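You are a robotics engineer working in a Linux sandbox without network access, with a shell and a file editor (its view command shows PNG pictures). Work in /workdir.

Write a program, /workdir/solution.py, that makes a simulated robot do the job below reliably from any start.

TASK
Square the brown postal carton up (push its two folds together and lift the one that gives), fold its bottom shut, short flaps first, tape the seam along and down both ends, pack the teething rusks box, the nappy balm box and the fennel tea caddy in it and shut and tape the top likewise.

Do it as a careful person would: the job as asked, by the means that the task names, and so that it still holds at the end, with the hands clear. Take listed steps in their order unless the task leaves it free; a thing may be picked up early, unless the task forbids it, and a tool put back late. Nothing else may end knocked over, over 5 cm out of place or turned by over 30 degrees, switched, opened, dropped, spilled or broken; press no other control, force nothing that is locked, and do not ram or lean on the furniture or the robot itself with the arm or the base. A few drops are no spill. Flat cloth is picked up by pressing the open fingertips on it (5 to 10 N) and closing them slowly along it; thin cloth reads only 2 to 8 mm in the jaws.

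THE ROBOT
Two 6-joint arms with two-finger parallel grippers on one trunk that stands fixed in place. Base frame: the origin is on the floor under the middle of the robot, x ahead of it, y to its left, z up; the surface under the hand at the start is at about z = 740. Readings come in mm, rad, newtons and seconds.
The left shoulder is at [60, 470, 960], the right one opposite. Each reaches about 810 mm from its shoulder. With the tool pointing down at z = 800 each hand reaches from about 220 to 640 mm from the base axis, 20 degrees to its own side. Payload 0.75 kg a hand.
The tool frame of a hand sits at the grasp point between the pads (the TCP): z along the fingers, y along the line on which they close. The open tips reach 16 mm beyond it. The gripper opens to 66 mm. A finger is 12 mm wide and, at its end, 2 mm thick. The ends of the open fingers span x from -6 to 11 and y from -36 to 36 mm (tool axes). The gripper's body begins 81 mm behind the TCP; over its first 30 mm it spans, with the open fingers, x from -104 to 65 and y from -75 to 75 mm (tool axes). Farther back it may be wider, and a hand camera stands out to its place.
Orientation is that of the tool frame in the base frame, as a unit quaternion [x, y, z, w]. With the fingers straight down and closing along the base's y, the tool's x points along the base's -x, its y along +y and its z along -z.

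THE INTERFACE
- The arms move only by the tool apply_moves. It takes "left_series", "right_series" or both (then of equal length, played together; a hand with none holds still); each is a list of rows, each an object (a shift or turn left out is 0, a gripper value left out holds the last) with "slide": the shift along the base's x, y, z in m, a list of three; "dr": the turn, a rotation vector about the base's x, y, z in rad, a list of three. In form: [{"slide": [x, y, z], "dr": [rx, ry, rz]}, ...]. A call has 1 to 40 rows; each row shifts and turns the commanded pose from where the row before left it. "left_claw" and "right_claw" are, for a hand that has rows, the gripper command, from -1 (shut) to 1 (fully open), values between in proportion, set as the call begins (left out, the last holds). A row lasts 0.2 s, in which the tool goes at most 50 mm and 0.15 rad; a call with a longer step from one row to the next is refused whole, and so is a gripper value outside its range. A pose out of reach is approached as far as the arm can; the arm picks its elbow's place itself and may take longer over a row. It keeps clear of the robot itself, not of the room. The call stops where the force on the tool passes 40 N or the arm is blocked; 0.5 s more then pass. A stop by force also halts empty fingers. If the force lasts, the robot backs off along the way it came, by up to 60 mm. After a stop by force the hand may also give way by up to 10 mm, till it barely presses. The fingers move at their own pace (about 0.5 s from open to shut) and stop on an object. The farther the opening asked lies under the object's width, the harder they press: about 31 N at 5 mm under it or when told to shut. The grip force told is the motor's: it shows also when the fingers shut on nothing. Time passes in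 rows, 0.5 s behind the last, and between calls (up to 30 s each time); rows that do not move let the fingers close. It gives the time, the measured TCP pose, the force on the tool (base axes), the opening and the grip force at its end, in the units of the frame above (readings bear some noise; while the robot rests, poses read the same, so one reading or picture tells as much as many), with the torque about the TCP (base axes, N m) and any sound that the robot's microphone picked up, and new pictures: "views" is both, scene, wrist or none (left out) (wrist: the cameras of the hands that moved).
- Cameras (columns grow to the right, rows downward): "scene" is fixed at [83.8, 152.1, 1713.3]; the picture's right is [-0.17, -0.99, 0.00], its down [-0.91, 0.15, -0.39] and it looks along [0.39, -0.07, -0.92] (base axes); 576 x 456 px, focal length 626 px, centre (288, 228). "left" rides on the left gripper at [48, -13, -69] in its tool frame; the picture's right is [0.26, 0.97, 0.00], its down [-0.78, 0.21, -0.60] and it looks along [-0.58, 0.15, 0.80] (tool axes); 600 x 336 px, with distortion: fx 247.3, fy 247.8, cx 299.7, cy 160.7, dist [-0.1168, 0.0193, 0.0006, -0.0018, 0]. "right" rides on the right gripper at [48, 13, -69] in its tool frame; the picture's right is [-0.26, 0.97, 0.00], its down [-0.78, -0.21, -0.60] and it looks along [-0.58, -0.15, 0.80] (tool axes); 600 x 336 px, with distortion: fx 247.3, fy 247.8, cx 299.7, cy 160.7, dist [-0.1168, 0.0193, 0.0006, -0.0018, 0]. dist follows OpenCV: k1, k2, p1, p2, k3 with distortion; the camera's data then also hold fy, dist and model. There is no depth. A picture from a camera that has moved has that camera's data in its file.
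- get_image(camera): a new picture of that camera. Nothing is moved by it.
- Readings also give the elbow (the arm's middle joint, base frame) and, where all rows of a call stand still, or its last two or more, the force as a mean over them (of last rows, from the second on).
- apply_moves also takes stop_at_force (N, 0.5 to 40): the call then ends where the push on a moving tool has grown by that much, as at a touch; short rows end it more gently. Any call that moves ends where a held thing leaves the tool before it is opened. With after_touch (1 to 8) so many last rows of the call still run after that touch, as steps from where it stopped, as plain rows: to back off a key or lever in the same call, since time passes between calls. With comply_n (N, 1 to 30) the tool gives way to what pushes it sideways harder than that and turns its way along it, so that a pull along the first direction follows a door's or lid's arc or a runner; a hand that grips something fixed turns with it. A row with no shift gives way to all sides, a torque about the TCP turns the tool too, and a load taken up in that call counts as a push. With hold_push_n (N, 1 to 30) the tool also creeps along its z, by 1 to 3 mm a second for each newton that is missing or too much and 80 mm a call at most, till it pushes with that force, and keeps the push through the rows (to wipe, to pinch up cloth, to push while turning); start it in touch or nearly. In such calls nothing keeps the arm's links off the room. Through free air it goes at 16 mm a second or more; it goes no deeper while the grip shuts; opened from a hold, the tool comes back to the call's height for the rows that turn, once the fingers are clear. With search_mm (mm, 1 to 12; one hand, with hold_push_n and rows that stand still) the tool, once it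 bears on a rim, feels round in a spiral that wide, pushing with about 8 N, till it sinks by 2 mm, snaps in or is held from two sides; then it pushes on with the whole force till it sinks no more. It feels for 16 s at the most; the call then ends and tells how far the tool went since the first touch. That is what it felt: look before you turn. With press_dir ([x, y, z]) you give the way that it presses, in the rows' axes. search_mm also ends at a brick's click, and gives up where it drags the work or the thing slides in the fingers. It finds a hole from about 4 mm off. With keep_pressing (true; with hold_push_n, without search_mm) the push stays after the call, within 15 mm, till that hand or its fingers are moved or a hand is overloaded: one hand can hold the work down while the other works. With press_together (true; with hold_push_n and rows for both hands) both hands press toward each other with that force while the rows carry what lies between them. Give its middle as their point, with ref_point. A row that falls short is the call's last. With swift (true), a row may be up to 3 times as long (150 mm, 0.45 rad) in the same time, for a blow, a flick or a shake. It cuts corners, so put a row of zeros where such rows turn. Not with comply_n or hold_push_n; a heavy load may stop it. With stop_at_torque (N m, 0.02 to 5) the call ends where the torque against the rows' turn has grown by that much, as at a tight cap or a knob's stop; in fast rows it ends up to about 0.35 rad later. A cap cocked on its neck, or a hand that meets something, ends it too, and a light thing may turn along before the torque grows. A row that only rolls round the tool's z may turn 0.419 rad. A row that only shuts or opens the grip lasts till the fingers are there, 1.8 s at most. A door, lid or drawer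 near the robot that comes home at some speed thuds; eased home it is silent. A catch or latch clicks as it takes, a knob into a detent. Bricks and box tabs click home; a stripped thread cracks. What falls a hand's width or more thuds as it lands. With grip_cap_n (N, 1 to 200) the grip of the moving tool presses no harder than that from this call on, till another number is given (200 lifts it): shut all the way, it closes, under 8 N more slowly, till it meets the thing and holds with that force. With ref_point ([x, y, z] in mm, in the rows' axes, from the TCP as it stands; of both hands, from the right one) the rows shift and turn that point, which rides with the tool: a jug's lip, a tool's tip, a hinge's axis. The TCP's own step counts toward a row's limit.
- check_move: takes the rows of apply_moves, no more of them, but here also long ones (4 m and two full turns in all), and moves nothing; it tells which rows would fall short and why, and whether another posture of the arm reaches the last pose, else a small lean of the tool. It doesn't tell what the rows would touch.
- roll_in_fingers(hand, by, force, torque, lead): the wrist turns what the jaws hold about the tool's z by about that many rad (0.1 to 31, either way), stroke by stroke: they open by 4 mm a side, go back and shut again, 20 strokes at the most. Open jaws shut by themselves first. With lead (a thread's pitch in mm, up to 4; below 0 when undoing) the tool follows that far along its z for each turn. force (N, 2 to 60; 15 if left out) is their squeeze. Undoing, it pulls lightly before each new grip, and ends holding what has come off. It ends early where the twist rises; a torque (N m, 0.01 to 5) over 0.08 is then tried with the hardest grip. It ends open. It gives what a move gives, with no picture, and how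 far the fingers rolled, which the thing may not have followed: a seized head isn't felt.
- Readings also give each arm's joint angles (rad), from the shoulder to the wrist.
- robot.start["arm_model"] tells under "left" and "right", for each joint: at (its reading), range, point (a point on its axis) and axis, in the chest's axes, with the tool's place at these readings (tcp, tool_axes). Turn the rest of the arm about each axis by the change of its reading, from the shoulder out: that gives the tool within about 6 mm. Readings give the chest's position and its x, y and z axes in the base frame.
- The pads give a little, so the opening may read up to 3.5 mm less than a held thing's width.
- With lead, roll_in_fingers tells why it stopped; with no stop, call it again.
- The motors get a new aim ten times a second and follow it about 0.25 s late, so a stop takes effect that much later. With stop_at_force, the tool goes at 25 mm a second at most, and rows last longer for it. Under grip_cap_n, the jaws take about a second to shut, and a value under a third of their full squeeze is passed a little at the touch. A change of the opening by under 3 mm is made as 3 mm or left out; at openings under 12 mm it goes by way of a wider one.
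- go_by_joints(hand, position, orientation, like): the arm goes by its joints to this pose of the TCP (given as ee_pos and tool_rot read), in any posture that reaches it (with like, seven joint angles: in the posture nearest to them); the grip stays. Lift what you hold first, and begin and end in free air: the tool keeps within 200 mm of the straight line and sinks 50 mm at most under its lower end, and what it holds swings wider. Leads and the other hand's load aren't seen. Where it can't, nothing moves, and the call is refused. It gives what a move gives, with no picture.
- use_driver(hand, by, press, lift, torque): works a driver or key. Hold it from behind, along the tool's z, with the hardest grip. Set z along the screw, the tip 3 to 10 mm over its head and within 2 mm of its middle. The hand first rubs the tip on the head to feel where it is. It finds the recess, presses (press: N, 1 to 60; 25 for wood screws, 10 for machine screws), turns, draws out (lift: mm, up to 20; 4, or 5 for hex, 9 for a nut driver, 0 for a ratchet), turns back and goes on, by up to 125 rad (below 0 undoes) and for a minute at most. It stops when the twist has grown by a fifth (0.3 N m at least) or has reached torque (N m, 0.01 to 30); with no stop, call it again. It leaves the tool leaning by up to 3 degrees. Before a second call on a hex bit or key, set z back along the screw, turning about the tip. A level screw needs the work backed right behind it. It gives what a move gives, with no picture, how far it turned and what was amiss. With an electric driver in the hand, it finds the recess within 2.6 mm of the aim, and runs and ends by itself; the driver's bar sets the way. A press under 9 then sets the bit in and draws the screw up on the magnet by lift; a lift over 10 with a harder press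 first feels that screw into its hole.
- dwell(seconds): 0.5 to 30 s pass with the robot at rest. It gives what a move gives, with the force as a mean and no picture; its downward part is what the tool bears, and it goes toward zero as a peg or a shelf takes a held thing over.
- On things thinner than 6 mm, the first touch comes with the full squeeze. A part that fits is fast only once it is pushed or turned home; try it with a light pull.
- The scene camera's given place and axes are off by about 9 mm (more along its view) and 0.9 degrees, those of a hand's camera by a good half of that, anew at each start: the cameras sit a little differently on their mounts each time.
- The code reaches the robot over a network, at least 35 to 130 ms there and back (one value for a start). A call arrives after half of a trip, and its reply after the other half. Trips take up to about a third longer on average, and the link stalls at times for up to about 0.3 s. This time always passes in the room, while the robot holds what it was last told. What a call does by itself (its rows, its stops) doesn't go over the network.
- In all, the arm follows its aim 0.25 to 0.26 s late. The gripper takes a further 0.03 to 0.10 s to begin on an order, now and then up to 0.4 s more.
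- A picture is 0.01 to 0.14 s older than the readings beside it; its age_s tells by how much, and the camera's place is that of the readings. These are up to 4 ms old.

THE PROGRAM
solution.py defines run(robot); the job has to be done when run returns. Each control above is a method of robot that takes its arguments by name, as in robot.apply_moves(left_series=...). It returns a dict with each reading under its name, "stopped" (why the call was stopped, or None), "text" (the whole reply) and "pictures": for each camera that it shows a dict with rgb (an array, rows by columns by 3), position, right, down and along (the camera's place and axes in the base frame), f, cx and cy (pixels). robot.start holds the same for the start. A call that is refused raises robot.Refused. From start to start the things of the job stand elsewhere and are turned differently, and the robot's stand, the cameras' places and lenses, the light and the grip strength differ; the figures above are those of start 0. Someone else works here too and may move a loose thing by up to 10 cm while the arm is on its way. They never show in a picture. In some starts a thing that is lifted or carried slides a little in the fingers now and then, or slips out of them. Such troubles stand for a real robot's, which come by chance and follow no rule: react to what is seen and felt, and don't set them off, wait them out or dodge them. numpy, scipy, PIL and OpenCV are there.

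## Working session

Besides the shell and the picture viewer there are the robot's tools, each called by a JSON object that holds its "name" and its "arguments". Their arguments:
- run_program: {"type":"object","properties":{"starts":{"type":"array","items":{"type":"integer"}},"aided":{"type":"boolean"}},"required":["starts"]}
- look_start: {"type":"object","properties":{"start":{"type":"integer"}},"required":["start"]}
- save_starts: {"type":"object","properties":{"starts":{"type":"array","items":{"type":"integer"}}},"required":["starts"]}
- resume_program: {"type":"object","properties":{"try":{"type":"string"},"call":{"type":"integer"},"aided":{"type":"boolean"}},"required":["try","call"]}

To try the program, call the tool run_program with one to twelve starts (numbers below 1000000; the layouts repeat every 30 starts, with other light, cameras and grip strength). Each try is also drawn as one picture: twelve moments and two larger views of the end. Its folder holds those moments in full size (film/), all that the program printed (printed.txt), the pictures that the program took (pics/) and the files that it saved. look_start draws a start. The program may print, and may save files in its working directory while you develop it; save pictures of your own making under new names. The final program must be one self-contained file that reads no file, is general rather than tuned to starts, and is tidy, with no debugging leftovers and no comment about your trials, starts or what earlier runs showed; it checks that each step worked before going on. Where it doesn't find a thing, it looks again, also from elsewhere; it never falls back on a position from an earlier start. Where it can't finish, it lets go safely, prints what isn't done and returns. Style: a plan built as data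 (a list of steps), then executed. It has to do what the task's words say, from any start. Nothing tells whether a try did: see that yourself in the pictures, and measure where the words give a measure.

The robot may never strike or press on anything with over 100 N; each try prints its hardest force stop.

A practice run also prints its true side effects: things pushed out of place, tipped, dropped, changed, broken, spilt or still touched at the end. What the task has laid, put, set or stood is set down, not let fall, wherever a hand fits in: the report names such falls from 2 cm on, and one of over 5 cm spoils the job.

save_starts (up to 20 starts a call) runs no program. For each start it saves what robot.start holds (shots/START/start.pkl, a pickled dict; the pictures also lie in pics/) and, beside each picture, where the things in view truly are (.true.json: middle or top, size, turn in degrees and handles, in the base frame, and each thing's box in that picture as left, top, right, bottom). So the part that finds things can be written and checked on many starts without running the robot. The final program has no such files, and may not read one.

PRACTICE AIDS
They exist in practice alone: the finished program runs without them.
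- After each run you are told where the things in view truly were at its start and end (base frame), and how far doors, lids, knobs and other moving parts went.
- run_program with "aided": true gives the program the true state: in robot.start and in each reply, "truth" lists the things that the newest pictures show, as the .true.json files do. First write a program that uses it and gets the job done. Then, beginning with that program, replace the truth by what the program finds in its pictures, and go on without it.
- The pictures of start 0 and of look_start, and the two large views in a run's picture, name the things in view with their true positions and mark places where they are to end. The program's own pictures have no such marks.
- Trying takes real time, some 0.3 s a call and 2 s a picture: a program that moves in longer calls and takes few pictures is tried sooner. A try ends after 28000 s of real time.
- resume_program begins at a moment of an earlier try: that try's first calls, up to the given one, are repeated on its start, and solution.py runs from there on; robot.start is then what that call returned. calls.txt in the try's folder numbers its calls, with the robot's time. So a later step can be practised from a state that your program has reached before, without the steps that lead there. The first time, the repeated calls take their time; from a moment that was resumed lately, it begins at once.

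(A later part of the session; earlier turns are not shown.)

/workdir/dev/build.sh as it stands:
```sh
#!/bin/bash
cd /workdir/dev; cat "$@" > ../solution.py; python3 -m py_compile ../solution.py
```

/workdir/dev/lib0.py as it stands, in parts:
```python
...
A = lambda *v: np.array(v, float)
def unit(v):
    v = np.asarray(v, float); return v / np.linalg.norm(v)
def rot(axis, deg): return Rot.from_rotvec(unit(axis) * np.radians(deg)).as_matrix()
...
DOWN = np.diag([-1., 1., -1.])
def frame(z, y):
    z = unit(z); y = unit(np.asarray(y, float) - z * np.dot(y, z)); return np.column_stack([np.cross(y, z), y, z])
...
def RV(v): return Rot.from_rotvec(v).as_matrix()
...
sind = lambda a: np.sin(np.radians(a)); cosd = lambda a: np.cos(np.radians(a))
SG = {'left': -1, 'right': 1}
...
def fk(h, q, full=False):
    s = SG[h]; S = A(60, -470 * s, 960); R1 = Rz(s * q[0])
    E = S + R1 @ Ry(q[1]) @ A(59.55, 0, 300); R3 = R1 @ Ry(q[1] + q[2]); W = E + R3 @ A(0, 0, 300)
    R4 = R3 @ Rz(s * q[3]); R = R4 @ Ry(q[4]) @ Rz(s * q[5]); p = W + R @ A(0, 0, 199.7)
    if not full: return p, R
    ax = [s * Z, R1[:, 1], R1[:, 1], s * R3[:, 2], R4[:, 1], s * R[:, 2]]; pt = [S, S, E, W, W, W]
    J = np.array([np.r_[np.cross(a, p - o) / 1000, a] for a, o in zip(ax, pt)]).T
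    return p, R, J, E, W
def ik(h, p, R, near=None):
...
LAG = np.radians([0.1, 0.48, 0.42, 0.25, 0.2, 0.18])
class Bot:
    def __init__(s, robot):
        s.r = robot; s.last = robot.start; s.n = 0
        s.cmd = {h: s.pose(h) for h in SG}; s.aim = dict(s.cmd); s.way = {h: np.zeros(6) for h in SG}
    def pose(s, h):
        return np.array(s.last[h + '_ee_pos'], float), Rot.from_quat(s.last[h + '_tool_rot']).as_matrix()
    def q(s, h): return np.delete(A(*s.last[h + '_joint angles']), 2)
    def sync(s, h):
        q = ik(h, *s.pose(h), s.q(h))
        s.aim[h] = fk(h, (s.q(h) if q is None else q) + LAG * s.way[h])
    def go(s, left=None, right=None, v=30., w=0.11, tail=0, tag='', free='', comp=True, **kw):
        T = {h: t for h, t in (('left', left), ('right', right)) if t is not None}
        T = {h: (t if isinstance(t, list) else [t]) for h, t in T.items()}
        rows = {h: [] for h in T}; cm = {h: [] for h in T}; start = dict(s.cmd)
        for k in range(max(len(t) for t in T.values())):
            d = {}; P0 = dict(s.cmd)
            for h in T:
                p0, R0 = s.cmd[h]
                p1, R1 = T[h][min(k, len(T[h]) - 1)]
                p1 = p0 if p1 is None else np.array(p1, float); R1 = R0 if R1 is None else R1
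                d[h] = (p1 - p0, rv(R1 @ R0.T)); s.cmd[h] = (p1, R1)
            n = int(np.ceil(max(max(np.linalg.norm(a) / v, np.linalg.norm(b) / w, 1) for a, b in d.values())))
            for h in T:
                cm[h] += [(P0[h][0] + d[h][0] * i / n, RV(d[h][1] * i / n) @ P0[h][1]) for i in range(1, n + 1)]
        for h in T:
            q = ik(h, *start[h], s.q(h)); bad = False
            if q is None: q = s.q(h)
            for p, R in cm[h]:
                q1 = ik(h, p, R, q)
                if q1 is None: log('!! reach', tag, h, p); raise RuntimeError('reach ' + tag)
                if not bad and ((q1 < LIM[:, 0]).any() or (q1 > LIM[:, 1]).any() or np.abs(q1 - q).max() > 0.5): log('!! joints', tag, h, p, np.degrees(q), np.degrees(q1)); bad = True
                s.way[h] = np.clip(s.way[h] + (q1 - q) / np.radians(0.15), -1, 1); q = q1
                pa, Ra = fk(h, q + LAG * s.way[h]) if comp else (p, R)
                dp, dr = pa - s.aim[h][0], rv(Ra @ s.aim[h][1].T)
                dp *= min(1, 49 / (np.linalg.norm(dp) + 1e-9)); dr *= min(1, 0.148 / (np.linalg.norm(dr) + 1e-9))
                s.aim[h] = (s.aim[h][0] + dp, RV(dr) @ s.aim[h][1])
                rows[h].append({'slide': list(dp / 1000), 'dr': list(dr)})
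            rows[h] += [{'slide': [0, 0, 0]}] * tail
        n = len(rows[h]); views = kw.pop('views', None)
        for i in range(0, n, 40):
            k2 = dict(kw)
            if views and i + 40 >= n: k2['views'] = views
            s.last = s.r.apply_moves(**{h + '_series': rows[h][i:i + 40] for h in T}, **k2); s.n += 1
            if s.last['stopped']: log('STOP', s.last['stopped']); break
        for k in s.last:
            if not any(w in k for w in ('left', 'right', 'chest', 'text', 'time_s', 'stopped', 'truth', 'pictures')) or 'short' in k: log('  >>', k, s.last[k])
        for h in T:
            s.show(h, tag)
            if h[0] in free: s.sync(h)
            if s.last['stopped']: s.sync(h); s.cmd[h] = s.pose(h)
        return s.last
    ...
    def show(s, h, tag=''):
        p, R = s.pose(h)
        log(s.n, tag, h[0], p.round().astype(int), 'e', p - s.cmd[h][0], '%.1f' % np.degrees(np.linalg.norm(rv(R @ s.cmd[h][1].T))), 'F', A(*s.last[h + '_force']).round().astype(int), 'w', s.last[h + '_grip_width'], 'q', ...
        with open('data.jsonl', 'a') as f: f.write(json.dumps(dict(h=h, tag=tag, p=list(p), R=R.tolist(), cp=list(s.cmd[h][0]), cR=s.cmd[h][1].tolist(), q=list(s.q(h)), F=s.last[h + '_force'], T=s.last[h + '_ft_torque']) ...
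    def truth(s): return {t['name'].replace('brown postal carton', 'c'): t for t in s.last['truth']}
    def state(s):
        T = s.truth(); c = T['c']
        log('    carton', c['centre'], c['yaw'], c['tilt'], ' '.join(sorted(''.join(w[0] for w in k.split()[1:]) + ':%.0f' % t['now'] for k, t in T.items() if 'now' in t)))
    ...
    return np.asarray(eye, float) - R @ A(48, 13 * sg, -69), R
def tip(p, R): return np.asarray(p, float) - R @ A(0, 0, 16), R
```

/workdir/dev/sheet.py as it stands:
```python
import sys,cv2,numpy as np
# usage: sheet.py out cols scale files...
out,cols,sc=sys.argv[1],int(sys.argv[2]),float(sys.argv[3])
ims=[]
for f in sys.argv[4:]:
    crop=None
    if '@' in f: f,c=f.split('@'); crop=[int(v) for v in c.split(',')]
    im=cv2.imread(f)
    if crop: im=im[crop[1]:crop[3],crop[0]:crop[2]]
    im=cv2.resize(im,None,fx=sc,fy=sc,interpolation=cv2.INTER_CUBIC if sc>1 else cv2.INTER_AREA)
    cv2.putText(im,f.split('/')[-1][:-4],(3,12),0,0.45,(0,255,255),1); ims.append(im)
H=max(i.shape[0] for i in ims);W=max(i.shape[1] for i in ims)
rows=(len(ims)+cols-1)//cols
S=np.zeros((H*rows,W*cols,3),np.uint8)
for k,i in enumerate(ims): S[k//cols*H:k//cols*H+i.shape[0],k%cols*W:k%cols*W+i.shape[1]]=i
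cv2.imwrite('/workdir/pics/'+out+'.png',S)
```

View /workdir/pics/a.png

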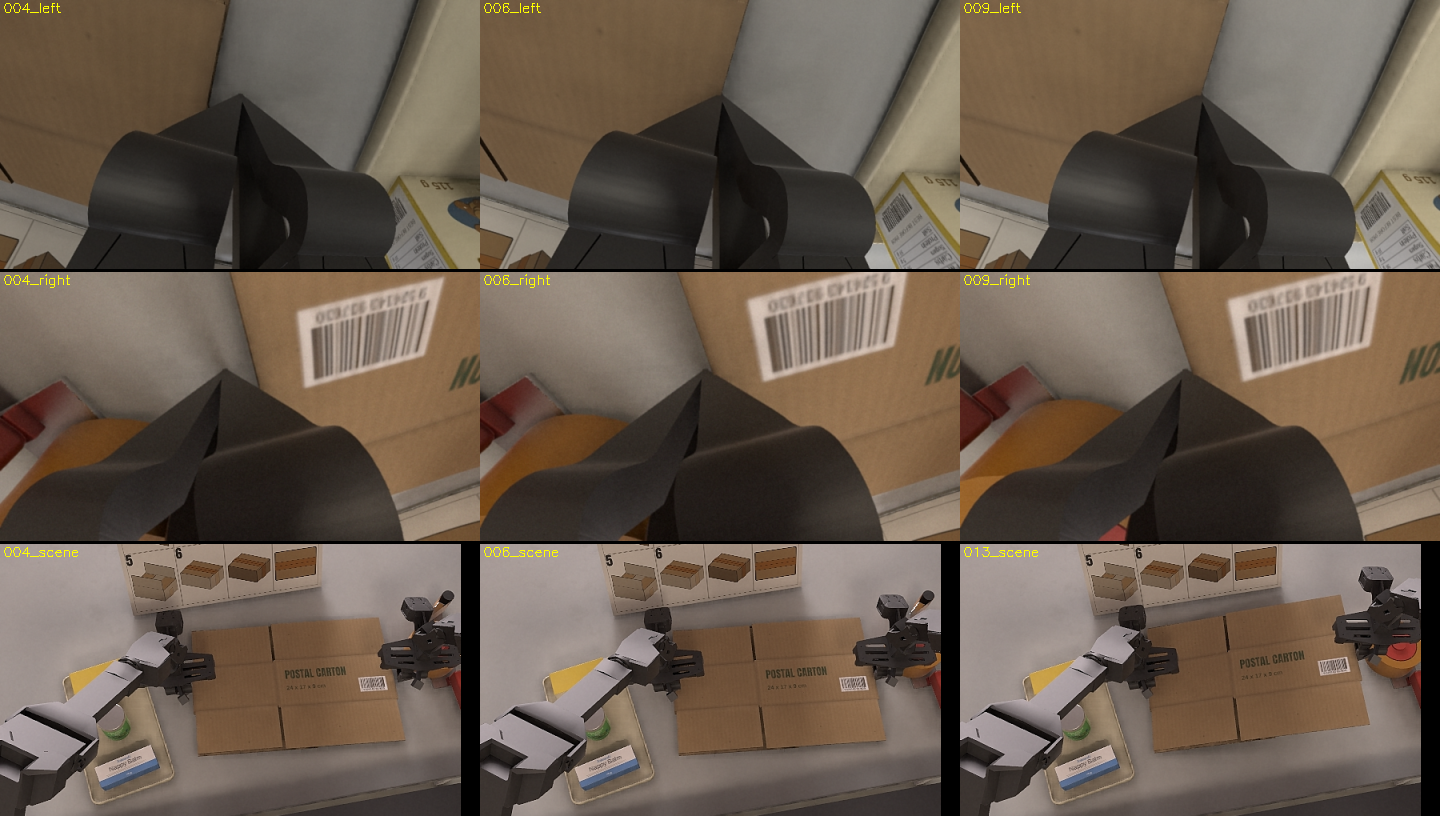

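```bash
cd /workdir/dev; sed -i "s/cp=list(s.cmd\[h\]\[0\]), cR=s.cmd\[h\]\[1\].tolist()/cp=list(s.aim[h][0]), cR=s.aim[h][1].tolist()/" lib0.py; cat > e1.py <<'EOF'
def run(robot):
    b = Bot(robot)
    b.go(left=([330, 350, 1000], DOWN), right=([330, -330, 950], DOWN), left_claw=-1, right_claw=-1, free='lr')
    for h, P in (('right', A(260, -250, 740)), ('left', A(260, 170, 740))):
        for R in (DOWN, rot(X, 20 * SG[h]) @ rot(Z, 40) @ DOWN):
            b.go(**{h: tip(P + 100 * Z, R)}, free='lr'); b.go(**{h: tip(P + 20 * Z, R)}, free='lr', v=10)
            b.go(**{h: tip(P - 10 * Z, R)}, v=5, tail=2)
            for d in [(0, 10), (0, 20), (0, 0), (0, -10), (0, -20), (0, 0), (10, 0), (18, 0), (0, 0), (-10, 0), (-18, 0), (0, 0)]:
                b.go(**{h: tip(P - 10 * Z + A(*d, 0), R)}, v=6, tail=3, tag='c', comp=False)
            b.go(**{h: tip(P + 100 * Z, R)}, free='lr')
        b.go(**{h: ([330, -350 * SG[h], 1000], DOWN)})
EOF
./build.sh lib0.py e1.py
cat > fitk.py <<'EOF'
exec(open('/workdir/dev/lib0.py').read())
import sys
np.set_printoptions(precision=2, suppress=True, linewidth=200)
for run in sys.argv[1:]:
  D=[json.loads(l) for l in open(f'/workdir/runs/{run}/data.jsonl')]
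  for h in SG:
    Dh=[d for d in D if d['h']==h and d['tag']=='c']
    for part in (Dh[:12],Dh[12:]):
      Q=np.array([ik(h,A(*d['p']),np.array(d['R']),np.array(d['q'])) for d in part])
      Tq=np.array([fk(h,q,True)[2].T@np.r_[d['F'],d['T']] for q,d in zip(Q,part)])
      E=np.array([q-ik(h,A(*d['cp']),np.array(d['cR']),q) for q,d in zip(Q,part)])
      print(h,'K',np.array([np.polyfit(E[:,j],Tq[:,j],1)[0] for j in range(6)]),'corr',np.array([np.corrcoef(E[:,j],Tq[:,j])[0,1] for j in range(6)]),'rng',np.degrees(np.ptp(E,axis=0)))
EOF
```

```text
(no output)
```

{"name": "run_program", "arguments": {"starts": [0], "aided": true}}

```text
start 0: the program ran to its end; ended at 112 s after 67 calls; force stops 26, the hardest at 72 N; side effects: none; picture: runs/008_start0/film.png
truly, at the start (base frame, mm): brown postal carton middle [447.0, 34.0, 742.0], turned -96.0 degrees; teething rusks box middle [491.0, 326.0, 779.0], turned -80.0 degrees; brown postal carton inside top [403.0, 39.0, 828.0], turned -96.0 degrees; nappy balm box middle [319.0, 297.0, 761.0], turned -76.0 degrees; fennel tea caddy middle [405.0, 312.0, 780.0], turned -80.0 degrees; brown postal carton back bottom flap middle [337.0, -125.0, 752.0], turned to 0.0 degrees (shut 90.0, open 0.0); brown postal carton front bottom flap middle [354.0, 44.0, 742.0], turned to 0.0 degrees (shut 90.0, open 0.0); brown postal carton back wall middle [430.0, -135.0, 752.0], turned to 178.0 degrees (shut 90.0, open 0.0); brown postal carton left bottom flap middle [361.0, 78.0, 749.0], turned to 0.0 degrees (shut 90.0, open 0.0); brown postal carton left wall middle [451.0, 69.0, 749.0], turned to 2.0 degrees (shut 90.0, open 0.0); brown postal carton back top flap middle [524.0, -144.0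, 752.0], turned to 0.0 degrees (shut 90.0, open 0.0); brown postal carton front top flap middle [541.0, 25.0, 742.0], turned to 0.0 degrees (shut 90.0, open 0.0); brown postal carton left top flap middle [540.0, 61.0, 749.0], turned to 0.0 degrees (shut 90.0, open 0.0); cream goods tray middle [407.0, 312.0, 747.0], turned -80.0 degrees; red tape gun middle [412.0, -336.0, 769.0], turned 5.0 degrees; postal carton leaflet middle [751.0, 47.0, 873.0], turned -89.0 degrees
truly, at the end (base frame, mm): brown postal carton middle [447.0, 34.0, 742.0], turned -96.0 degrees; teething rusks box middle [491.0, 326.0, 779.0], turned -80.0 degrees; brown postal carton inside top [403.0, 39.0, 828.0], turned -96.0 degrees; nappy balm box middle [319.0, 297.0, 761.0], turned -76.0 degrees; fennel tea caddy middle [405.0, 312.0, 780.0], turned -80.0 degrees; red tape gun middle [412.0, -336.0, 769.0], turned 5.0 degrees; cream goods tray middle [407.0, 312.0, 747.0], turned -80.0 degrees; brown postal carton right bottom flap middle [337.0, -161.0, 745.0], turned to -0.0 degrees (shut 90.0, open 0.0); brown postal carton right wall middle [427.0, -170.0, 745.0], turned to 2.0 degrees (shut 90.0, open 0.0); brown postal carton back bottom flap middle [337.0, -125.0, 752.0], turned to 0.0 degrees (shut 90.0, open 0.0); brown postal carton back wall middle [430.0, -135.0, 752.0], turned to 178.0 degrees (shut 90.0, open 0.0); brown postal carton right top flap middle [516.0, -178.0, 745.0], turned to -0.0 degrees (shut 90.0, open 0.0); brown postal carton left bottom flap middle [361.0, 78.0, 749.0], turned to 0.0 degrees (shut 90.0, open 0.0); brown postal carton back top flap middle [524.0, -144.0, 752.0], turned to 0.0 degrees (shut 90.0, open 0.0); brown postal carton left wall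 middle [451.0, 69.0, 749.0], turned to 2.0 degrees (shut 90.0, open 0.0); brown postal carton front bottom flap middle [354.0, 44.0, 742.0], turned to 0.0 degrees (shut 90.0, open 0.0)
truly, parts that move: brown postal carton back bottom flap turns from 90 (shut) to 0 (open) degrees: 0 at the start, 0 to 0 on the way, 0 at the end; brown postal carton front bottom flap turns from 90 (shut) to 0 (open) degrees: 0 at the start, 0 to 0 on the way, 0 at the end; brown postal carton back wall turns from 90 (shut) to 0 (open) degrees: 178 at the start, 178 to 178 on the way, 178 at the end; brown postal carton left bottom flap turns from 90 (shut) to 0 (open) degrees: 0 at the start, 0 to 0 on the way, 0 at the end; brown postal carton left wall turns from 90 (shut) to 0 (open) degrees: 2 at the start, 2 to 2 on the way, 2 at the end; brown postal carton back top flap turns from 90 (shut) to 0 (open) degrees: 0 at the start, 0 to 0 on the way, 0 at the end; brown postal carton front top flap turns from 90 (shut) to 0 (open) degrees: 0 at the start, 0 to 0 on the way, 0 at the end; brown postal carton left top flap turns from 90 (shut) to 0 (open) degrees: 0 at the start, 0 to 0 on the way, 0 at the end
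```

```bash
cd /workdir/dev; python3 fitk.py 008_start0; sed -n 3,19p ../runs/008_start0/log.txt
```

```text
left K [ 57.21 -85.47 118.14  63.97  38.97  -1.14] corr [ 0.92 -0.45  0.66  0.9   0.22 -0.3 ] rng [4.41 1.71 3.87 1.17 2.   1.98]
left K [  27.47 -191.73   50.94   -4.59   23.11    1.11] corr [ 0.58 -0.78  0.5  -0.29  0.31  0.24] rng [4.39 2.23 4.44 3.14 2.06 3.96]
right K [  40.47 -234.84   73.81   46.52   33.78    2.96] corr [ 0.75 -0.68  0.51  0.88  0.26  0.55] rng [4.79 1.36 3.31 1.86 2.29 2.91]
right K [ 20.28 -65.6    7.53  -0.12 -99.06   0.64] corr [ 0.64 -0.39  0.18 -0.02 -0.62  0.27] rng [5.94 1.69 4.75 8.36 1.07 7.07]
2 r [259 -252 857] e [-1.3 -2.1 0.8] 0.6 F [0 1 4] w 0.0 q [48 2 130 0 47 48]
3 r [259 -250 775] e [-1. -0.1 -0.9] 0.2 F [1 1 4] w 0.0 q [48 16 133 0 31 48]
STOP stopped in row 7 (right hand): the force on the tool passed its limit at 46 N (the readings are from after the stop); the commanded pose is now the measured one
>> stops so far 1, the hardest at 46 N
4 r [259 -251 756] e [-1. -0.9 10.2] 0.4 F [-7 -8 20] w 0.0 q [48 20 133 -1 28 48]
STOP stopped in row 5 (right hand): the force on the tool passed its limit at 40 N (the readings are from after the stop); the commanded pose is now the measured one
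>> stops so far 2, the hardest at 46 N
5 c r [261 -249 756] e [0.7 -8.6 10.2] 0.4 F [0 -1 6] w 0.0 q [48 20 132 0 28 48]
STOP stopped in row 5 (right hand): the force on the tool passed its limit at 46 N (the readings are from after the stop); the commanded pose is now the measured one
>> stops so far 3, the hardest at 46 N
6 c r [261 -248 756] e [0.8 -18.2 10.2] 1.0 F [1 2 6] w 0.0 q [48 20 131 -1 29 49]
>> stops so far 3, the hardest at 46 N
7 c r [261 -248 756] e [0.8 1.5 10.2] 1.0 F [-3 -4 34] w 0.0 q [48 20 133 0 27 47]
>> stops so far 3, the hardest at 46 N
8 c r [260 -249 756] e [0.5 11.2 10.3] 2.1 F [-3 7 23] w 0.0 q [48 19 134 0 25 47]
>> stops so far 3, the hardest at 46 N
9 c r [260 -253 756] e [0.3 16.9 10.5] 3.2 F [1 15 13] w 0.0 q [47 19 135 1 23 45]
```

```bash
cd /workdir/dev; cat > fitk.py <<'EOF'
exec(open('/workdir/dev/lib0.py').read())
import sys
from scipy.optimize import least_squares
np.set_printoptions(precision=2, suppress=True, linewidth=200)
for run in sys.argv[1:]:
  D=[json.loads(l) for l in open(f'/workdir/runs/{run}/data.jsonl')]
  for h in SG:
    Dh=[d for d in D if d['h']==h]
    Q=np.array([ik(h,A(*d['p']),np.array(d['R']),np.array(d['q'])) for d in Dh])
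    Js=[fk(h,q,True)[2] for q in Q]; W=np.array([np.r_[d['F'],d['T']] for d in Dh])
    for mode in ['pos','full','damp']:
      def res(x):
        E=np.array([q-ik(h,A(*d['cp'])+x[:3],np.array(d['cR'])@RV(x[3:6]/100),q) for q,d in zip(Q,Dh)])
        r=[]
        for e,J,w,q in zip(E,Js,W,Q):
            t=e*x[6:12]*[50,200,200,20,40,10]-A(0,x[12]*np.sin(q[1]+.2)+x[13]*np.sin(q[1]+q[2]),x[14]*np.sin(q[1]+q[2]),0,0,0)
            if mode=='pos': f=np.linalg.lstsq(J[:3].T,t,rcond=None)[0]
            elif mode=='full': f=np.linalg.solve(J.T,t)[:3]
            else:
                Jw=J*A(1,1,1,*[x[15]]*3)[:,None]; f=np.linalg.solve(Jw@Jw.T+x[16]**2*np.eye(6),Jw@t)[:3]
            r.append(f-w[:3])
        return np.ravel(r)
      s=least_squares(res,np.r_[np.zeros(6),np.ones(6),0,0,0,0.1,0.03],loss='soft_l1',max_nfev=25); x=s.x
      print(run,h,mode,x[:6],'K',x[6:12]*[50,200,200,20,40,10],x[12:],'res',np.median(np.abs(s.fun)),np.std(s.fun), 'of',np.std(W[:,:3]))
EOF
python3 fitk.py 006_start0 006_start1
```

```text
006_start0 left pos [ 3.14 -1.76  6.24  2.01 -1.34 29.44] K [  1.06  89.33 277.09   6.98 159.61  10.  ] [0.62 0.23 4.56 0.1  0.03] res 1.834917609945117 3.4903601624036704 of 4.887568731766017
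006_start0 left full [ 3.6  -3.08  8.84  1.87 -2.91 23.32] K [ 20.93 118.48  57.94  -0.3    0.57   0.83] [2.62 0.63 0.79 0.1  0.03] res 1.479119437847916 2.9651374220820426 of 4.887568731766017
006_start0 left damp [ 3.05 -3.06  8.62  2.14 -2.34  3.22] K [  6.11 116.53  55.47   6.75   5.42   3.42] [2.57 0.54 0.71 3.2  0.  ] res 1.511916183031969 2.969188768608865 of 4.887568731766017
006_start0 right pos [ 0.52  1.48 10.86 -2.02 -0.97 -0.58] K [-26.02  65.59 338.81 144.     2.92  10.  ] [0.49 0.28 2.56 0.1  0.03] res 1.7520470073902397 2.9254433899988195 of 5.210494982753754
006_start0 right full [ 0.4   0.64 11.75 -2.21 -1.46 -3.08] K [  8.75 107.07 103.5   12.79  -4.02   0.14] [1.75 1.14 0.26 0.1  0.03] res 1.1157829117987794 2.0090628228400274 of 5.210494982753754
006_start0 right damp [-0.53  0.65  3.05 -0.77  0.19 -0.06] K [ 11.2   52.42 111.52  17.16 -17.18   7.4 ] [ 0.79 -0.77 -1.21  0.89 -0.01] res 1.7543226785221275 2.9279560202444683 of 5.210494982753754
006_start1 left pos [ 1.91 -1.13  4.53  1.15 -1.91  3.09] K [ 32.99  85.02 418.54  22.06 137.73  10.  ] [ 2.   -0.56  6.88  0.1   0.03] res 1.3203033655463656 2.737126568295762 of 5.5187925560883135
006_start1 left full [ 0.33 -0.33  4.87  0.78 -1.05 -0.17] K [ 29.73 126.64 101.49 -32.73  31.92 -10.76] [1.65 0.23 1.68 0.1  0.03] res 0.9932702780210456 2.2490783167504 of 5.5187925560883135
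006_start1 left damp [ 0.26 -0.13  4.96  0.68 -1.12 -0.22] K [ 33.75 136.07 121.61 -50.14  39.06 -10.55] [ 1.63  0.4   2.   30.7  -0.05] res 1.103391245483473 2.135981757799822 of 5.5187925560883135
006_start1 right pos [  0.71   3.15   7.21  -1.68  -2.83 -38.34] K [ 51.54  91.96 402.71  59.6  102.63  10.  ] [ 1.33 -0.8  -0.22  0.1   0.03] res 1.4054951381906582 2.6317094052888113 of 4.972003677386782
006_start1 right full [ 0.08  2.38  7.75 -2.16 -1.42 -0.99] K [ -0.62 133.94 108.58   6.35   2.21   5.39] [ 1.45  1.15 -0.24  0.1   0.03] res 0.8734060145017097 2.10113047715509 of 4.972003677386782
006_start1 right damp [ 0.12  2.47  7.85 -2.17 -1.52 -1.23] K [  2.1  145.64 129.65  -0.09   3.09   6.14] [ 1.53  1.31 -0.28 25.68  0.06] res 0.8530351718463511 2.0461388329465695 of 4.972003677386782
```

```bash
cd /workdir/dev; python3 - <<'EOF'
s=open('lib0.py').read()
s=s.replace("s.way = {h: np.zeros(6) for h in SG}","s.way = {h: np.zeros(6) for h in SG}; s.F = {h: np.zeros(3) for h in SG}")
s=s.replace("start = dict(s.cmd)","start = dict(s.cmd); Fs = dict(s.F)")
s=s.replace("d = {}; P0 = dict(s.cmd)","d = {}; P0 = dict(s.cmd); F0 = dict(s.F)")
s=s.replace("p1, R1 = T[h][min(k, len(T[h]) - 1)]","p1, R1, *F = T[h][min(k, len(T[h]) - 1)]; s.F[h] = np.array(F[0], float) if F else np.zeros(3)")
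s=s.replace("np.linalg.norm(b) / w, 1) for a, b in d.values())))","np.linalg.norm(b) / w, np.linalg.norm(s.F[h] - F0[h]) / fr, 1) for h, (a, b) in d.items())))")
s=s.replace("comp=True, **kw","comp=True, fr=3., **kw")
s=s.replace("RV(d[h][1] * i / n) @ P0[h][1]) for i","RV(d[h][1] * i / n) @ P0[h][1], F0[h] + (s.F[h] - F0[h]) * i / n) for i")
s=s.replace("            for p, R in cm[h]:","            load = lambda q, F: fk(h, q, True)[2][:3].T @ F / STIFF\n            qt = q + load(q, Fs[h])\n            for p, R, F in cm[h]:")
s=s.replace("s.way[h] = np.clip(s.way[h] + (q1 - q) / np.radians(0.15), -1, 1); q = q1","q = q1; q1 = q + load(q, F); s.way[h] = np.clip(s.way[h] + (q1 - qt) / np.radians(0.15), -1, 1); qt = q1")
s=s.replace("fk(h, q + LAG * s.way[h]) if comp","fk(h, qt + LAG * s.way[h]) if comp")
s=s.replace("class Bot:","STIFF = A(80, 220, 180, 20, 40, 15)\nclass Bot:")
s=s.replace("if s.last['stopped']: s.sync(h); s.cmd[h] = s.pose(h)","if s.last['stopped']: s.aim[h] = s.cmd[h] = s.pose(h); s.F[h] = np.zeros(3)")
s=s.replace("def tip(p, R): return np.asarray(p, float) - R @ A(0, 0, 16), R","def tip(p, R, *F): return (np.asarray(p, float) - R @ A(0, 0, 16), R, *F)")
s=s.replace("'truth', 'pictures')) or","'truth', 'pictures', 'stops')) or")
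open('lib0.py','w').write(s)
EOF
cat > e2.py <<'EOF'
def run(robot):
    b = Bot(robot)
    b.go(left=([330, 350, 1000], DOWN), right=([330, -330, 950], DOWN), views='scene', left_claw=-1, right_claw=-1, free='lr')
    c = b.truth()['c']; C = A(*c['centre'][:2], 740); u = A(cosd(c['yaw']), sind(c['yaw']), 0); v = np.cross(Z, u)
    Rl = frame(-Z * cosd(20) + u * sind(20), -u); Rr = frame(-Z * cosd(15) - u * sind(15), -u)
    L = C - 120 * u; H = C + 120 * u
    b.go(left=tip(L - 14 * u + 80 * Z, Rl), right=tip(H + 184 * u + 80 * Z, Rr), free='lr')
    b.go(left=tip(L - 14 * u + 25 * Z, Rl), right=tip(H + 184 * u + 25 * Z, Rr), free='lr', v=12)
    b.go(left=tip(L - 14 * u - 3 * Z, Rl), right=tip(H + 184 * u - 3 * Z, Rr), v=6, tail=2)
    b.go(left=tip(L - 14 * u + 2 * Z, Rl), right=tip(H + 184 * u + 2 * Z, Rr), v=4, tail=2)
    for F in [5, 10, 15, 20, 25, 30]:
        b.go(left=tip(L - 4 * u + 2 * Z, Rl, F * u), right=tip(H + 174 * u + 2 * Z, Rr, -F * u), v=4, tail=2, tag='F%d' % F); b.state()
    b.go(right=(None, None, -F * u), views='both'); b.state()
    for th in [4, 7, 10, 15, 20]:
        P = H + 170 * (u * cosd(th) + Z * sind(th)); d = unit(P - L)
        b.go(right=tip(P + 4 * u - 4 * Z, Rr, -F * d), left=(None, None, F * u), v=4, views='both' if th in (20,) else None, tag=str(th)); b.state()
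EOF
./build.sh lib0.py e2.py
```

```text
(no output)
```

{"name": "run_program", "arguments": {"starts": [3], "aided": true}}

```text
start 3: the program crashed; ended at 26 s after 17 calls; force stops 0; side effects: none; picture: runs/009_start3/film.png
truly, at the start (base frame, mm): brown postal carton middle [441.0, 16.0, 742.0], turned -91.0 degrees; teething rusks box middle [494.0, 307.0, 779.0], turned -87.0 degrees; brown postal carton inside top [397.0, 17.0, 828.0], turned -91.0 degrees; nappy balm box middle [319.0, 299.0, 761.0], turned -83.0 degrees; fennel tea caddy middle [407.0, 303.0, 780.0], turned -87.0 degrees; brown postal carton front bottom flap middle [348.0, 18.0, 742.0], turned to 0.0 degrees (shut 90.0, open 0.0); brown postal carton left bottom flap middle [352.0, 53.0, 749.0], turned to 0.0 degrees (shut 90.0, open 0.0); brown postal carton back bottom flap middle [345.0, -152.0, 752.0], turned to 0.0 degrees (shut 90.0, open 0.0); brown postal carton left wall middle [442.0, 52.0, 749.0], turned to 2.0 degrees (shut 90.0, open 0.0); brown postal carton back wall middle [439.0, -153.0, 752.0], turned to 178.0 degrees (shut 90.0, open 0.0); brown postal carton front top flap middle [535.0, 15.0, 742.0], turned to 0.0 degrees (shut 90.0, open 0.0); brown postal carton left top flap middle [532.0, 50.0, 749.0], turned to 0.0 degrees (shut 90.0, open 0.0); brown postal carton back top flap middle [533.0, -155.0, 752.0], turned to 0.0 degrees (shut 90.0, open 0.0); cream goods tray middle [409.0, 303.0, 747.0], turned -87.0 degrees; red tape gun middle [460.0, -416.0, 769.0], turned 31.0 degrees
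truly, at the end (base frame, mm): teething rusks box middle [494.0, 307.0, 779.0], turned -87.0 degrees; brown postal carton inside top [407.0, 84.0, 828.0], turned -95.0 degrees; nappy balm box middle [319.0, 299.0, 761.0], turned -83.0 degrees; fennel tea caddy middle [407.0, 303.0, 780.0], turned -87.0 degrees; brown postal carton left wall middle [455.0, 115.0, 749.0], turned to 2.0 degrees (shut 90.0, open 0.0); brown postal carton front bottom flap middle [358.0, 88.0, 742.0], turned to 0.0 degrees (shut 90.0, open 0.0); brown postal carton left bottom flap middle [365.0, 123.0, 749.0], turned to 0.0 degrees (shut 90.0, open 0.0); brown postal carton right bottom flap middle [345.0, -117.0, 745.0], turned to -0.0 degrees (shut 90.0, open 0.0); brown postal carton back wall middle [438.0, -89.0, 752.0], turned to 178.0 degrees (shut 90.0, open 0.0); brown postal carton front top flap middle [545.0, 72.0, 742.0], turned to 0.0 degrees (shut 90.0, open 0.0); brown postal carton left top flap middle [544.0, 108.0, 749.0], turned to 0.0 degrees (shut 90.0, open 0.0); brown postal carton back bottom flap middle [344.0, -81.0, 752.0], turned to 0.0 degrees (shut 90.0, open 0.0); brown postal carton back top flap middle [531.0, -97.0, 752.0], turned to 0.0 degrees (shut 90.0, open 0.0); red tape gun middle [460.0, -416.0, 769.0], turned 31.0 degrees; cream goods tray middle [409.0, 303.0, 747.0], turned -87.0 degrees; postal carton leaflet middle [807.0, -111.0, 873.0], turned -99.0 degrees
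truly, parts that move: brown postal carton front bottom flap turns from 90 (shut) to 0 (open) degrees: 0 at the start, 0 to 0 on the way, 0 at the end; brown postal carton left bottom flap turns from 90 (shut) to 0 (open) degrees: 0 at the start, 0 to 0 on the way, 0 at the end; brown postal carton back bottom flap turns from 90 (shut) to 0 (open) degrees: 0 at the start, 0 to 0 on the way, 0 at the end; brown postal carton left wall turns from 90 (shut) to 0 (open) degrees: 2 at the start, 2 to 2 on the way, 2 at the end; brown postal carton back wall turns from 90 (shut) to 0 (open) degrees: 178 at the start, 178 to 178 on the way, 178 at the end; brown postal carton front top flap turns from 90 (shut) to 0 (open) degrees: 0 at the start, 0 to 0 on the way, 0 at the end; brown postal carton left top flap turns from 90 (shut) to 0 (open) degrees: 0 at the start, 0 to 0 on the way, 0 at the end; brown postal carton back top flap turns from 90 (shut) to 0 (open) degrees: 0 at the start, 0 to 0 on the way, 0 at the end
Traceback (most recent call last):
  File "solution.py", line 135, in run
    b.go(right=tip(P + 4 * u - 4 * Z, Rr, -F * d), left=(None, None, F * u), v=4, views='both' if th in (20,) else None, tag=str(th)); b.state()
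                                                                                                                                       ~~~~~~~^^
  File "solution.py", line 110, in state
    T = s.truth(); c = T['c']
                       ~^^^^^
KeyError: 'c'
```

```bash
cd /workdir/runs/009_start3; cat log.txt | cut -c1-150 | tail -n +7; python3 /workdir/dev/sheet.py a 3 0.8 $(ls pics/*png | tail -6)
```

```text
4 l [444 156 753] e [0.6 0.8 0.8] 0.5 F [-1 0 3] w 0.0 q [32 41 94 29 38 10]
4 r [435 -293 756] e [-0.7 -0.6 3.5] 0.4 F [-6 -4 17] w 0.0 q [19 32 110 25 36 0]
5 l [442 158 752] e [-1.4 2.8 -4.6] 0.5 F [3 -2 -6] w 0.0 q [32 41 94 28 39 11]
5 r [434 -293 756] e [-2. -0.6 -1.5] 0.4 F [0 0 -4] w 0.0 q [19 32 110 25 36 0]
6 F5 l [439 138 760] e [-3.9 -7.3 2.6] 1.4 F [-6 6 4] w 0.0 q [34 41 92 29 39 12]
6 F5 r [434 -272 759] e [-2. 9.9 1.1] 1.0 F [-10 -6 6] w 0.0 q [21 32 109 26 36 2]
carton [443.0, 24.0, 742.0] -91.0 0 bbf:0 btf:0 bw:178 fbf:0 ftf:0 lbf:0 ltf:0 lw:2
7 F10 l [434 118 766] e [-9. -27.4 8.7] 3.0 F [-6 4 1] w 0.0 q [36 41 91 31 38 12]
7 F10 r [430 -258 761] e [-5.6 24.6 3.1] 2.0 F [-6 -3 -1] w 0.0 q [23 32 108 27 36 2]
carton [446.0, 38.0, 742.0] -92.0 0 bbf:0 btf:0 bw:178 fbf:0 ftf:0 lbf:0 ltf:0 lw:2
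8 F15 l [427 105 768] e [-16.1 -40.9 11.1] 4.4 F [1 0 -4] w 0.0 q [37 41 91 33 38 12]
8 F15 r [426 -243 763] e [-10.1 39.5 5.1] 3.4 F [-3 -2 -2] w 0.0 q [24 32 108 29 36 2]
carton [449.0, 53.0, 742.0] -94.0 0 bbf:0 btf:0 bw:178 fbf:0 ftf:0 lbf:0 ltf:0 lw:2
9 F20 l [419 91 771] e [-24. -54.4 13.9] 5.6 F [-1 2 -4] w 0.0 q [39 41 91 34 38 12]
9 F20 r [424 -231 766] e [-11.7 51.1 8. ] 4.4 F [-2 -2 -4] w 0.0 q [25 32 108 31 36 2]
carton [450.0, 65.0, 742.0] -94.0 0 bbf:0 btf:0 bw:178 fbf:0 ftf:0 lbf:0 ltf:0 lw:2
10 F25 l [412 78 775] e [-30.9 -68. 17.6] 6.6 F [-2 2 -4] w 0.0 q [40 41 90 35 38 13]
10 F25 r [421 -219 767] e [-15.2 63.1 9.8] 5.1 F [-2 -1 -3] w 0.0 q [27 32 107 32 36 2]
carton [451.0, 76.0, 742.0] -95.0 0 bbf:0 btf:0 bw:178 fbf:0 ftf:0 lbf:0 ltf:0 lw:2
11 F30 l [406 66 778] e [-37.4 -79.9 21.5] 8.1 F [4 -3 -6] w 0.0 q [41 41 90 37 37 13]
11 F30 r [418 -205 771] e [-18. 77.3 13.8] 6.5 F [-3 -1 -2] w 0.0 q [28 32 107 34 36 2]
carton [452.0, 80.0, 742.0] -95.0 0 bbf:0 btf:0 bw:178 fbf:0 ftf:0 lbf:0 ltf:0 lw:2
12 r [418 -205 772] e [-17.8 77.4 14. ] 6.6 F [-2 -1 -2] w 0.0 q [28 32 107 34 36 2]
carton [452.0, 80.0, 742.0] -95.0 0 bbf:0 btf:0 bw:178 fbf:0 ftf:0 lbf:0 ltf:0 lw:2 rbf:-0 rw:2
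13 4 l [406 65 779] e [-37.1 -80.4 22.4] 8.2 F [2 -2 -4] w 0.0 q [41 41 90 37 37 13]
13 4 r [418 -204 775] e [-18. 77.4 11.5] 6.6 F [5 3 -7] w 0.0 q [28 32 107 34 36 2]
carton [452.0, 80.0, 742.0] -95.0 0 bbf:0 btf:0 bw:178 fbf:0 ftf:0 lbf:0 ltf:0 lw:2 rbf:-0 rw:2
14 7 l [406 65 780] e [-36.9 -80.6 22.8] 8.2 F [3 -3 -4] w 0.0 q [41 40 90 37 37 13]
14 7 r [416 -205 782] e [-20.3 76.2 9.8] 6.7 F [4 2 -5] w 0.0 q [28 30 107 33 38 3]
carton [452.0, 80.0, 742.0] -95.0 0 bbf:0 btf:0 bw:178 fbf:0 ftf:0 lbf:0 ltf:0 lw:2 rbf:-0 rw:2
15 10 l [406 65 780] e [-36.8 -80.7 23.3] 8.2 F [4 -2 -4] w 0.0 q [41 40 90 37 37 13]
15 10 r [414 -203 790] e [-22.1 76.5 9.1] 6.7 F [2 1 -7] w 0.0 q [28 29 107 32 39 5]
carton [452.0, 80.0, 742.0] -95.0 0 bbf:0 btf:0 bw:178 fbf:0 ftf:0 lbf:0 ltf:0 lw:2 rbf:-0 rw:2
16 15 l [407 65 781] e [-36.6 -80.9 23.8] 8.3 F [2 -3 -5] w 0.0 q [41 40 90 37 37 13]
16 15 r [412 -199 803] e [-24.1 77.1 7.5] 7.0 F [-1 0 -6] w 0.0 q [29 28 107 31 41 7]
carton [452.0, 80.0, 742.0] -95.0 0 bbf:0 btf:0 bw:178 fbf:0 ftf:0 lbf:0 ltf:0 lw:2 rbf:-0 rw:2
17 20 l [407 64 781] e [-36.3 -81.1 24.3] 8.3 F [4 -2 -4] w 0.0 q [42 40 90 37 37 13]
17 20 r [410 -194 818] e [-26. 77.3 8.5] 7.4 F [-2 0 -6] w 0.0 q [29 26 106 30 43 9]
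```

View /workdir/pics/a.png

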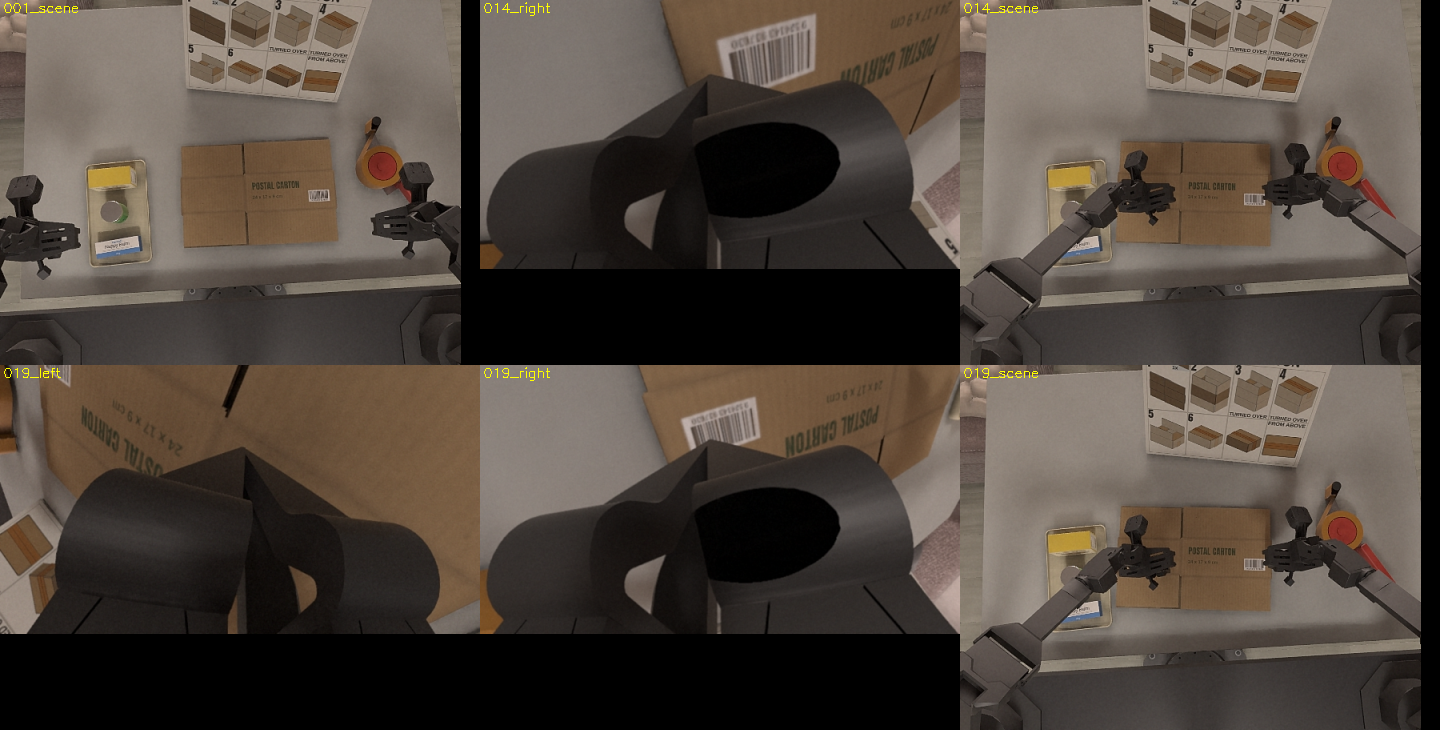

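```bash
cd /workdir/dev; sed -i "s/T = s.truth(); c = T\['c'\]/T = s.truth(); c = T.get('c', dict(centre=None, yaw=None, tilt=None))/" lib0.py; cat > e2.py <<'EOF'
def run(robot):
    b = Bot(robot)
    b.go(left=([330, 350, 1000], DOWN), right=([330, -330, 950], DOWN), views='scene', left_claw=-1, right_claw=-1, free='lr')
    c = b.truth()['c']; C = A(*c['centre'][:2], 740); u = A(cosd(c['yaw']), sind(c['yaw']), 0); v = np.cross(Z, u)
    Rl = frame(-Z * cosd(20) + u * sind(20), -u); Rr = frame(-Z * cosd(15) - u * sind(15), -u)
    L = C - 120 * u; H = C + 120 * u
    b.go(left=tip(L - 14 * u + 80 * Z, Rl), right=tip(H + 184 * u + 80 * Z, Rr), free='lr')
    b.go(left=tip(L - 14 * u + 25 * Z, Rl), right=tip(H + 184 * u + 25 * Z, Rr), free='lr', v=12)
    b.go(left=tip(L - 14 * u - 12 * Z, Rl), right=tip(H + 184 * u - 3 * Z, Rr), v=6, tail=2)
    zl, zr = [(b.pose(h)[0] + 16 * b.pose(h)[1][:, 2])[2] - 740 for h in ('left', 'right')]
    pl = L - 14 * u + zl * Z
    b.go(left=tip(pl - 2 * Z, Rl), right=tip(H + 184 * u + (zr + 3) * Z, Rr), v=4, tail=2)
    b.go(right=tip(H + 160 * u + (zr + 2) * Z, Rr), v=4, tail=2)
    H = H - 10 * u; L = L - 10 * u
    for F in [5, 10, 15, 20, 25, 30]:
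        b.go(left=tip(pl - 2 * Z, Rl, F * u), right=tip(H + 172 * u + (zr + 1) * Z, Rr, -F * u), v=4, tail=2, tag='F%d' % F); b.state()
    b.go(right=(None, None, -F * u), views='both'); b.state()
    for th in [4, 7, 10, 15, 20]:
        P = H + 170 * (u * cosd(th) + Z * sind(th)); d = unit(P - L)
        b.go(right=tip(P + 2 * u - 4 * Z, Rr, -F * d), left=(None, None, F * u), v=4, views='both' if th in (20,) else None, tag=str(th)); b.state()
EOF
./build.sh lib0.py e2.py
```

```text
(no output)
```

{"name": "run_program", "arguments": {"starts": [3], "aided": true}}

```text
start 3: the program ran to its end; ended at 33 s after 18 calls; force stops 0; side effects: none; picture: runs/010_start3/film.png
truly, at the start (base frame, mm): brown postal carton middle [441.0, 16.0, 742.0], turned -91.0 degrees; teething rusks box middle [494.0, 307.0, 779.0], turned -87.0 degrees; brown postal carton inside top [397.0, 17.0, 828.0], turned -91.0 degrees; nappy balm box middle [319.0, 299.0, 761.0], turned -83.0 degrees; fennel tea caddy middle [407.0, 303.0, 780.0], turned -87.0 degrees; brown postal carton front bottom flap middle [348.0, 18.0, 742.0], turned to 0.0 degrees (shut 90.0, open 0.0); brown postal carton left bottom flap middle [352.0, 53.0, 749.0], turned to 0.0 degrees (shut 90.0, open 0.0); brown postal carton back bottom flap middle [345.0, -152.0, 752.0], turned to 0.0 degrees (shut 90.0, open 0.0); brown postal carton left wall middle [442.0, 52.0, 749.0], turned to 2.0 degrees (shut 90.0, open 0.0); brown postal carton back wall middle [439.0, -153.0, 752.0], turned to 178.0 degrees (shut 90.0, open 0.0); brown postal carton front top flap middle [535.0, 15.0, 742.0], turned to 0.0 degrees (shut 90.0, open 0.0); brown postal carton left top flap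 middle [532.0, 50.0, 749.0], turned to 0.0 degrees (shut 90.0, open 0.0); brown postal carton back top flap middle [533.0, -155.0, 752.0], turned to 0.0 degrees (shut 90.0, open 0.0); cream goods tray middle [409.0, 303.0, 747.0], turned -87.0 degrees; red tape gun middle [460.0, -416.0, 769.0], turned 31.0 degrees
truly, at the end (base frame, mm): teething rusks box middle [500.0, 310.0, 779.0], turned -83.0 degrees; brown postal carton inside top [422.0, 41.0, 828.0], turned -95.0 degrees; nappy balm box middle [319.0, 299.0, 761.0], turned -83.0 degrees; fennel tea caddy middle [407.0, 303.0, 780.0], turned -87.0 degrees; brown postal carton left wall middle [469.0, 73.0, 749.0], turned to 2.0 degrees (shut 90.0, open 0.0); brown postal carton left bottom flap middle [379.0, 80.0, 749.0], turned to 0.0 degrees (shut 90.0, open 0.0); brown postal carton front bottom flap middle [373.0, 45.0, 742.0], turned to 0.0 degrees (shut 90.0, open 0.0); brown postal carton back wall middle [453.0, -132.0, 752.0], turned to 178.0 degrees (shut 90.0, open 0.0); brown postal carton back bottom flap middle [359.0, -124.0, 752.0], turned to 0.0 degrees (shut 90.0, open 0.0); brown postal carton left top flap middle [559.0, 66.0, 749.0], turned to 0.0 degrees (shut 90.0, open 0.0); brown postal carton front top flap middle [560.0, 30.0, 742.0], turned to 0.1 degrees (shut 90.0, open 0.0); brown postal carton back top flap middle [546.0, -139.0, 752.0], turned to 0.0 degrees (shut 90.0, open 0.0); red tape gun middle [460.0, -416.0, 769.0], turned 31.0 degrees; cream goods tray middle [409.0, 303.0, 747.0], turned -87.0 degrees; postal carton leaflet middle [807.0, -111.0, 873.0], turned -99.0 degrees
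truly, parts that move: brown postal carton front bottom flap turns from 90 (shut) to 0 (open) degrees: 0 at the start, 0 to 0 on the way, 0 at the end; brown postal carton left bottom flap turns from 90 (shut) to 0 (open) degrees: 0 at the start, 0 to 0 on the way, 0 at the end; brown postal carton back bottom flap turns from 90 (shut) to 0 (open) degrees: 0 at the start, 0 to 0 on the way, 0 at the end; brown postal carton left wall turns from 90 (shut) to 0 (open) degrees: 2 at the start, 2 to 4 on the way, 2 at the end; brown postal carton back wall turns from 90 (shut) to 0 (open) degrees: 178 at the start, 176 to 178 on the way, 178 at the end; brown postal carton front top flap turns from 90 (shut) to 0 (open) degrees: 0 at the start, 0 to 0.1 on the way, 0.1 at the end; brown postal carton left top flap turns from 90 (shut) to 0 (open) degrees: 0 at the start, 0 to 0 on the way, 0 at the end; brown postal carton back top flap turns from 90 (shut) to 0 (open) degrees: 0 at the start, 0 to 0 on the way, 0 at the end
```

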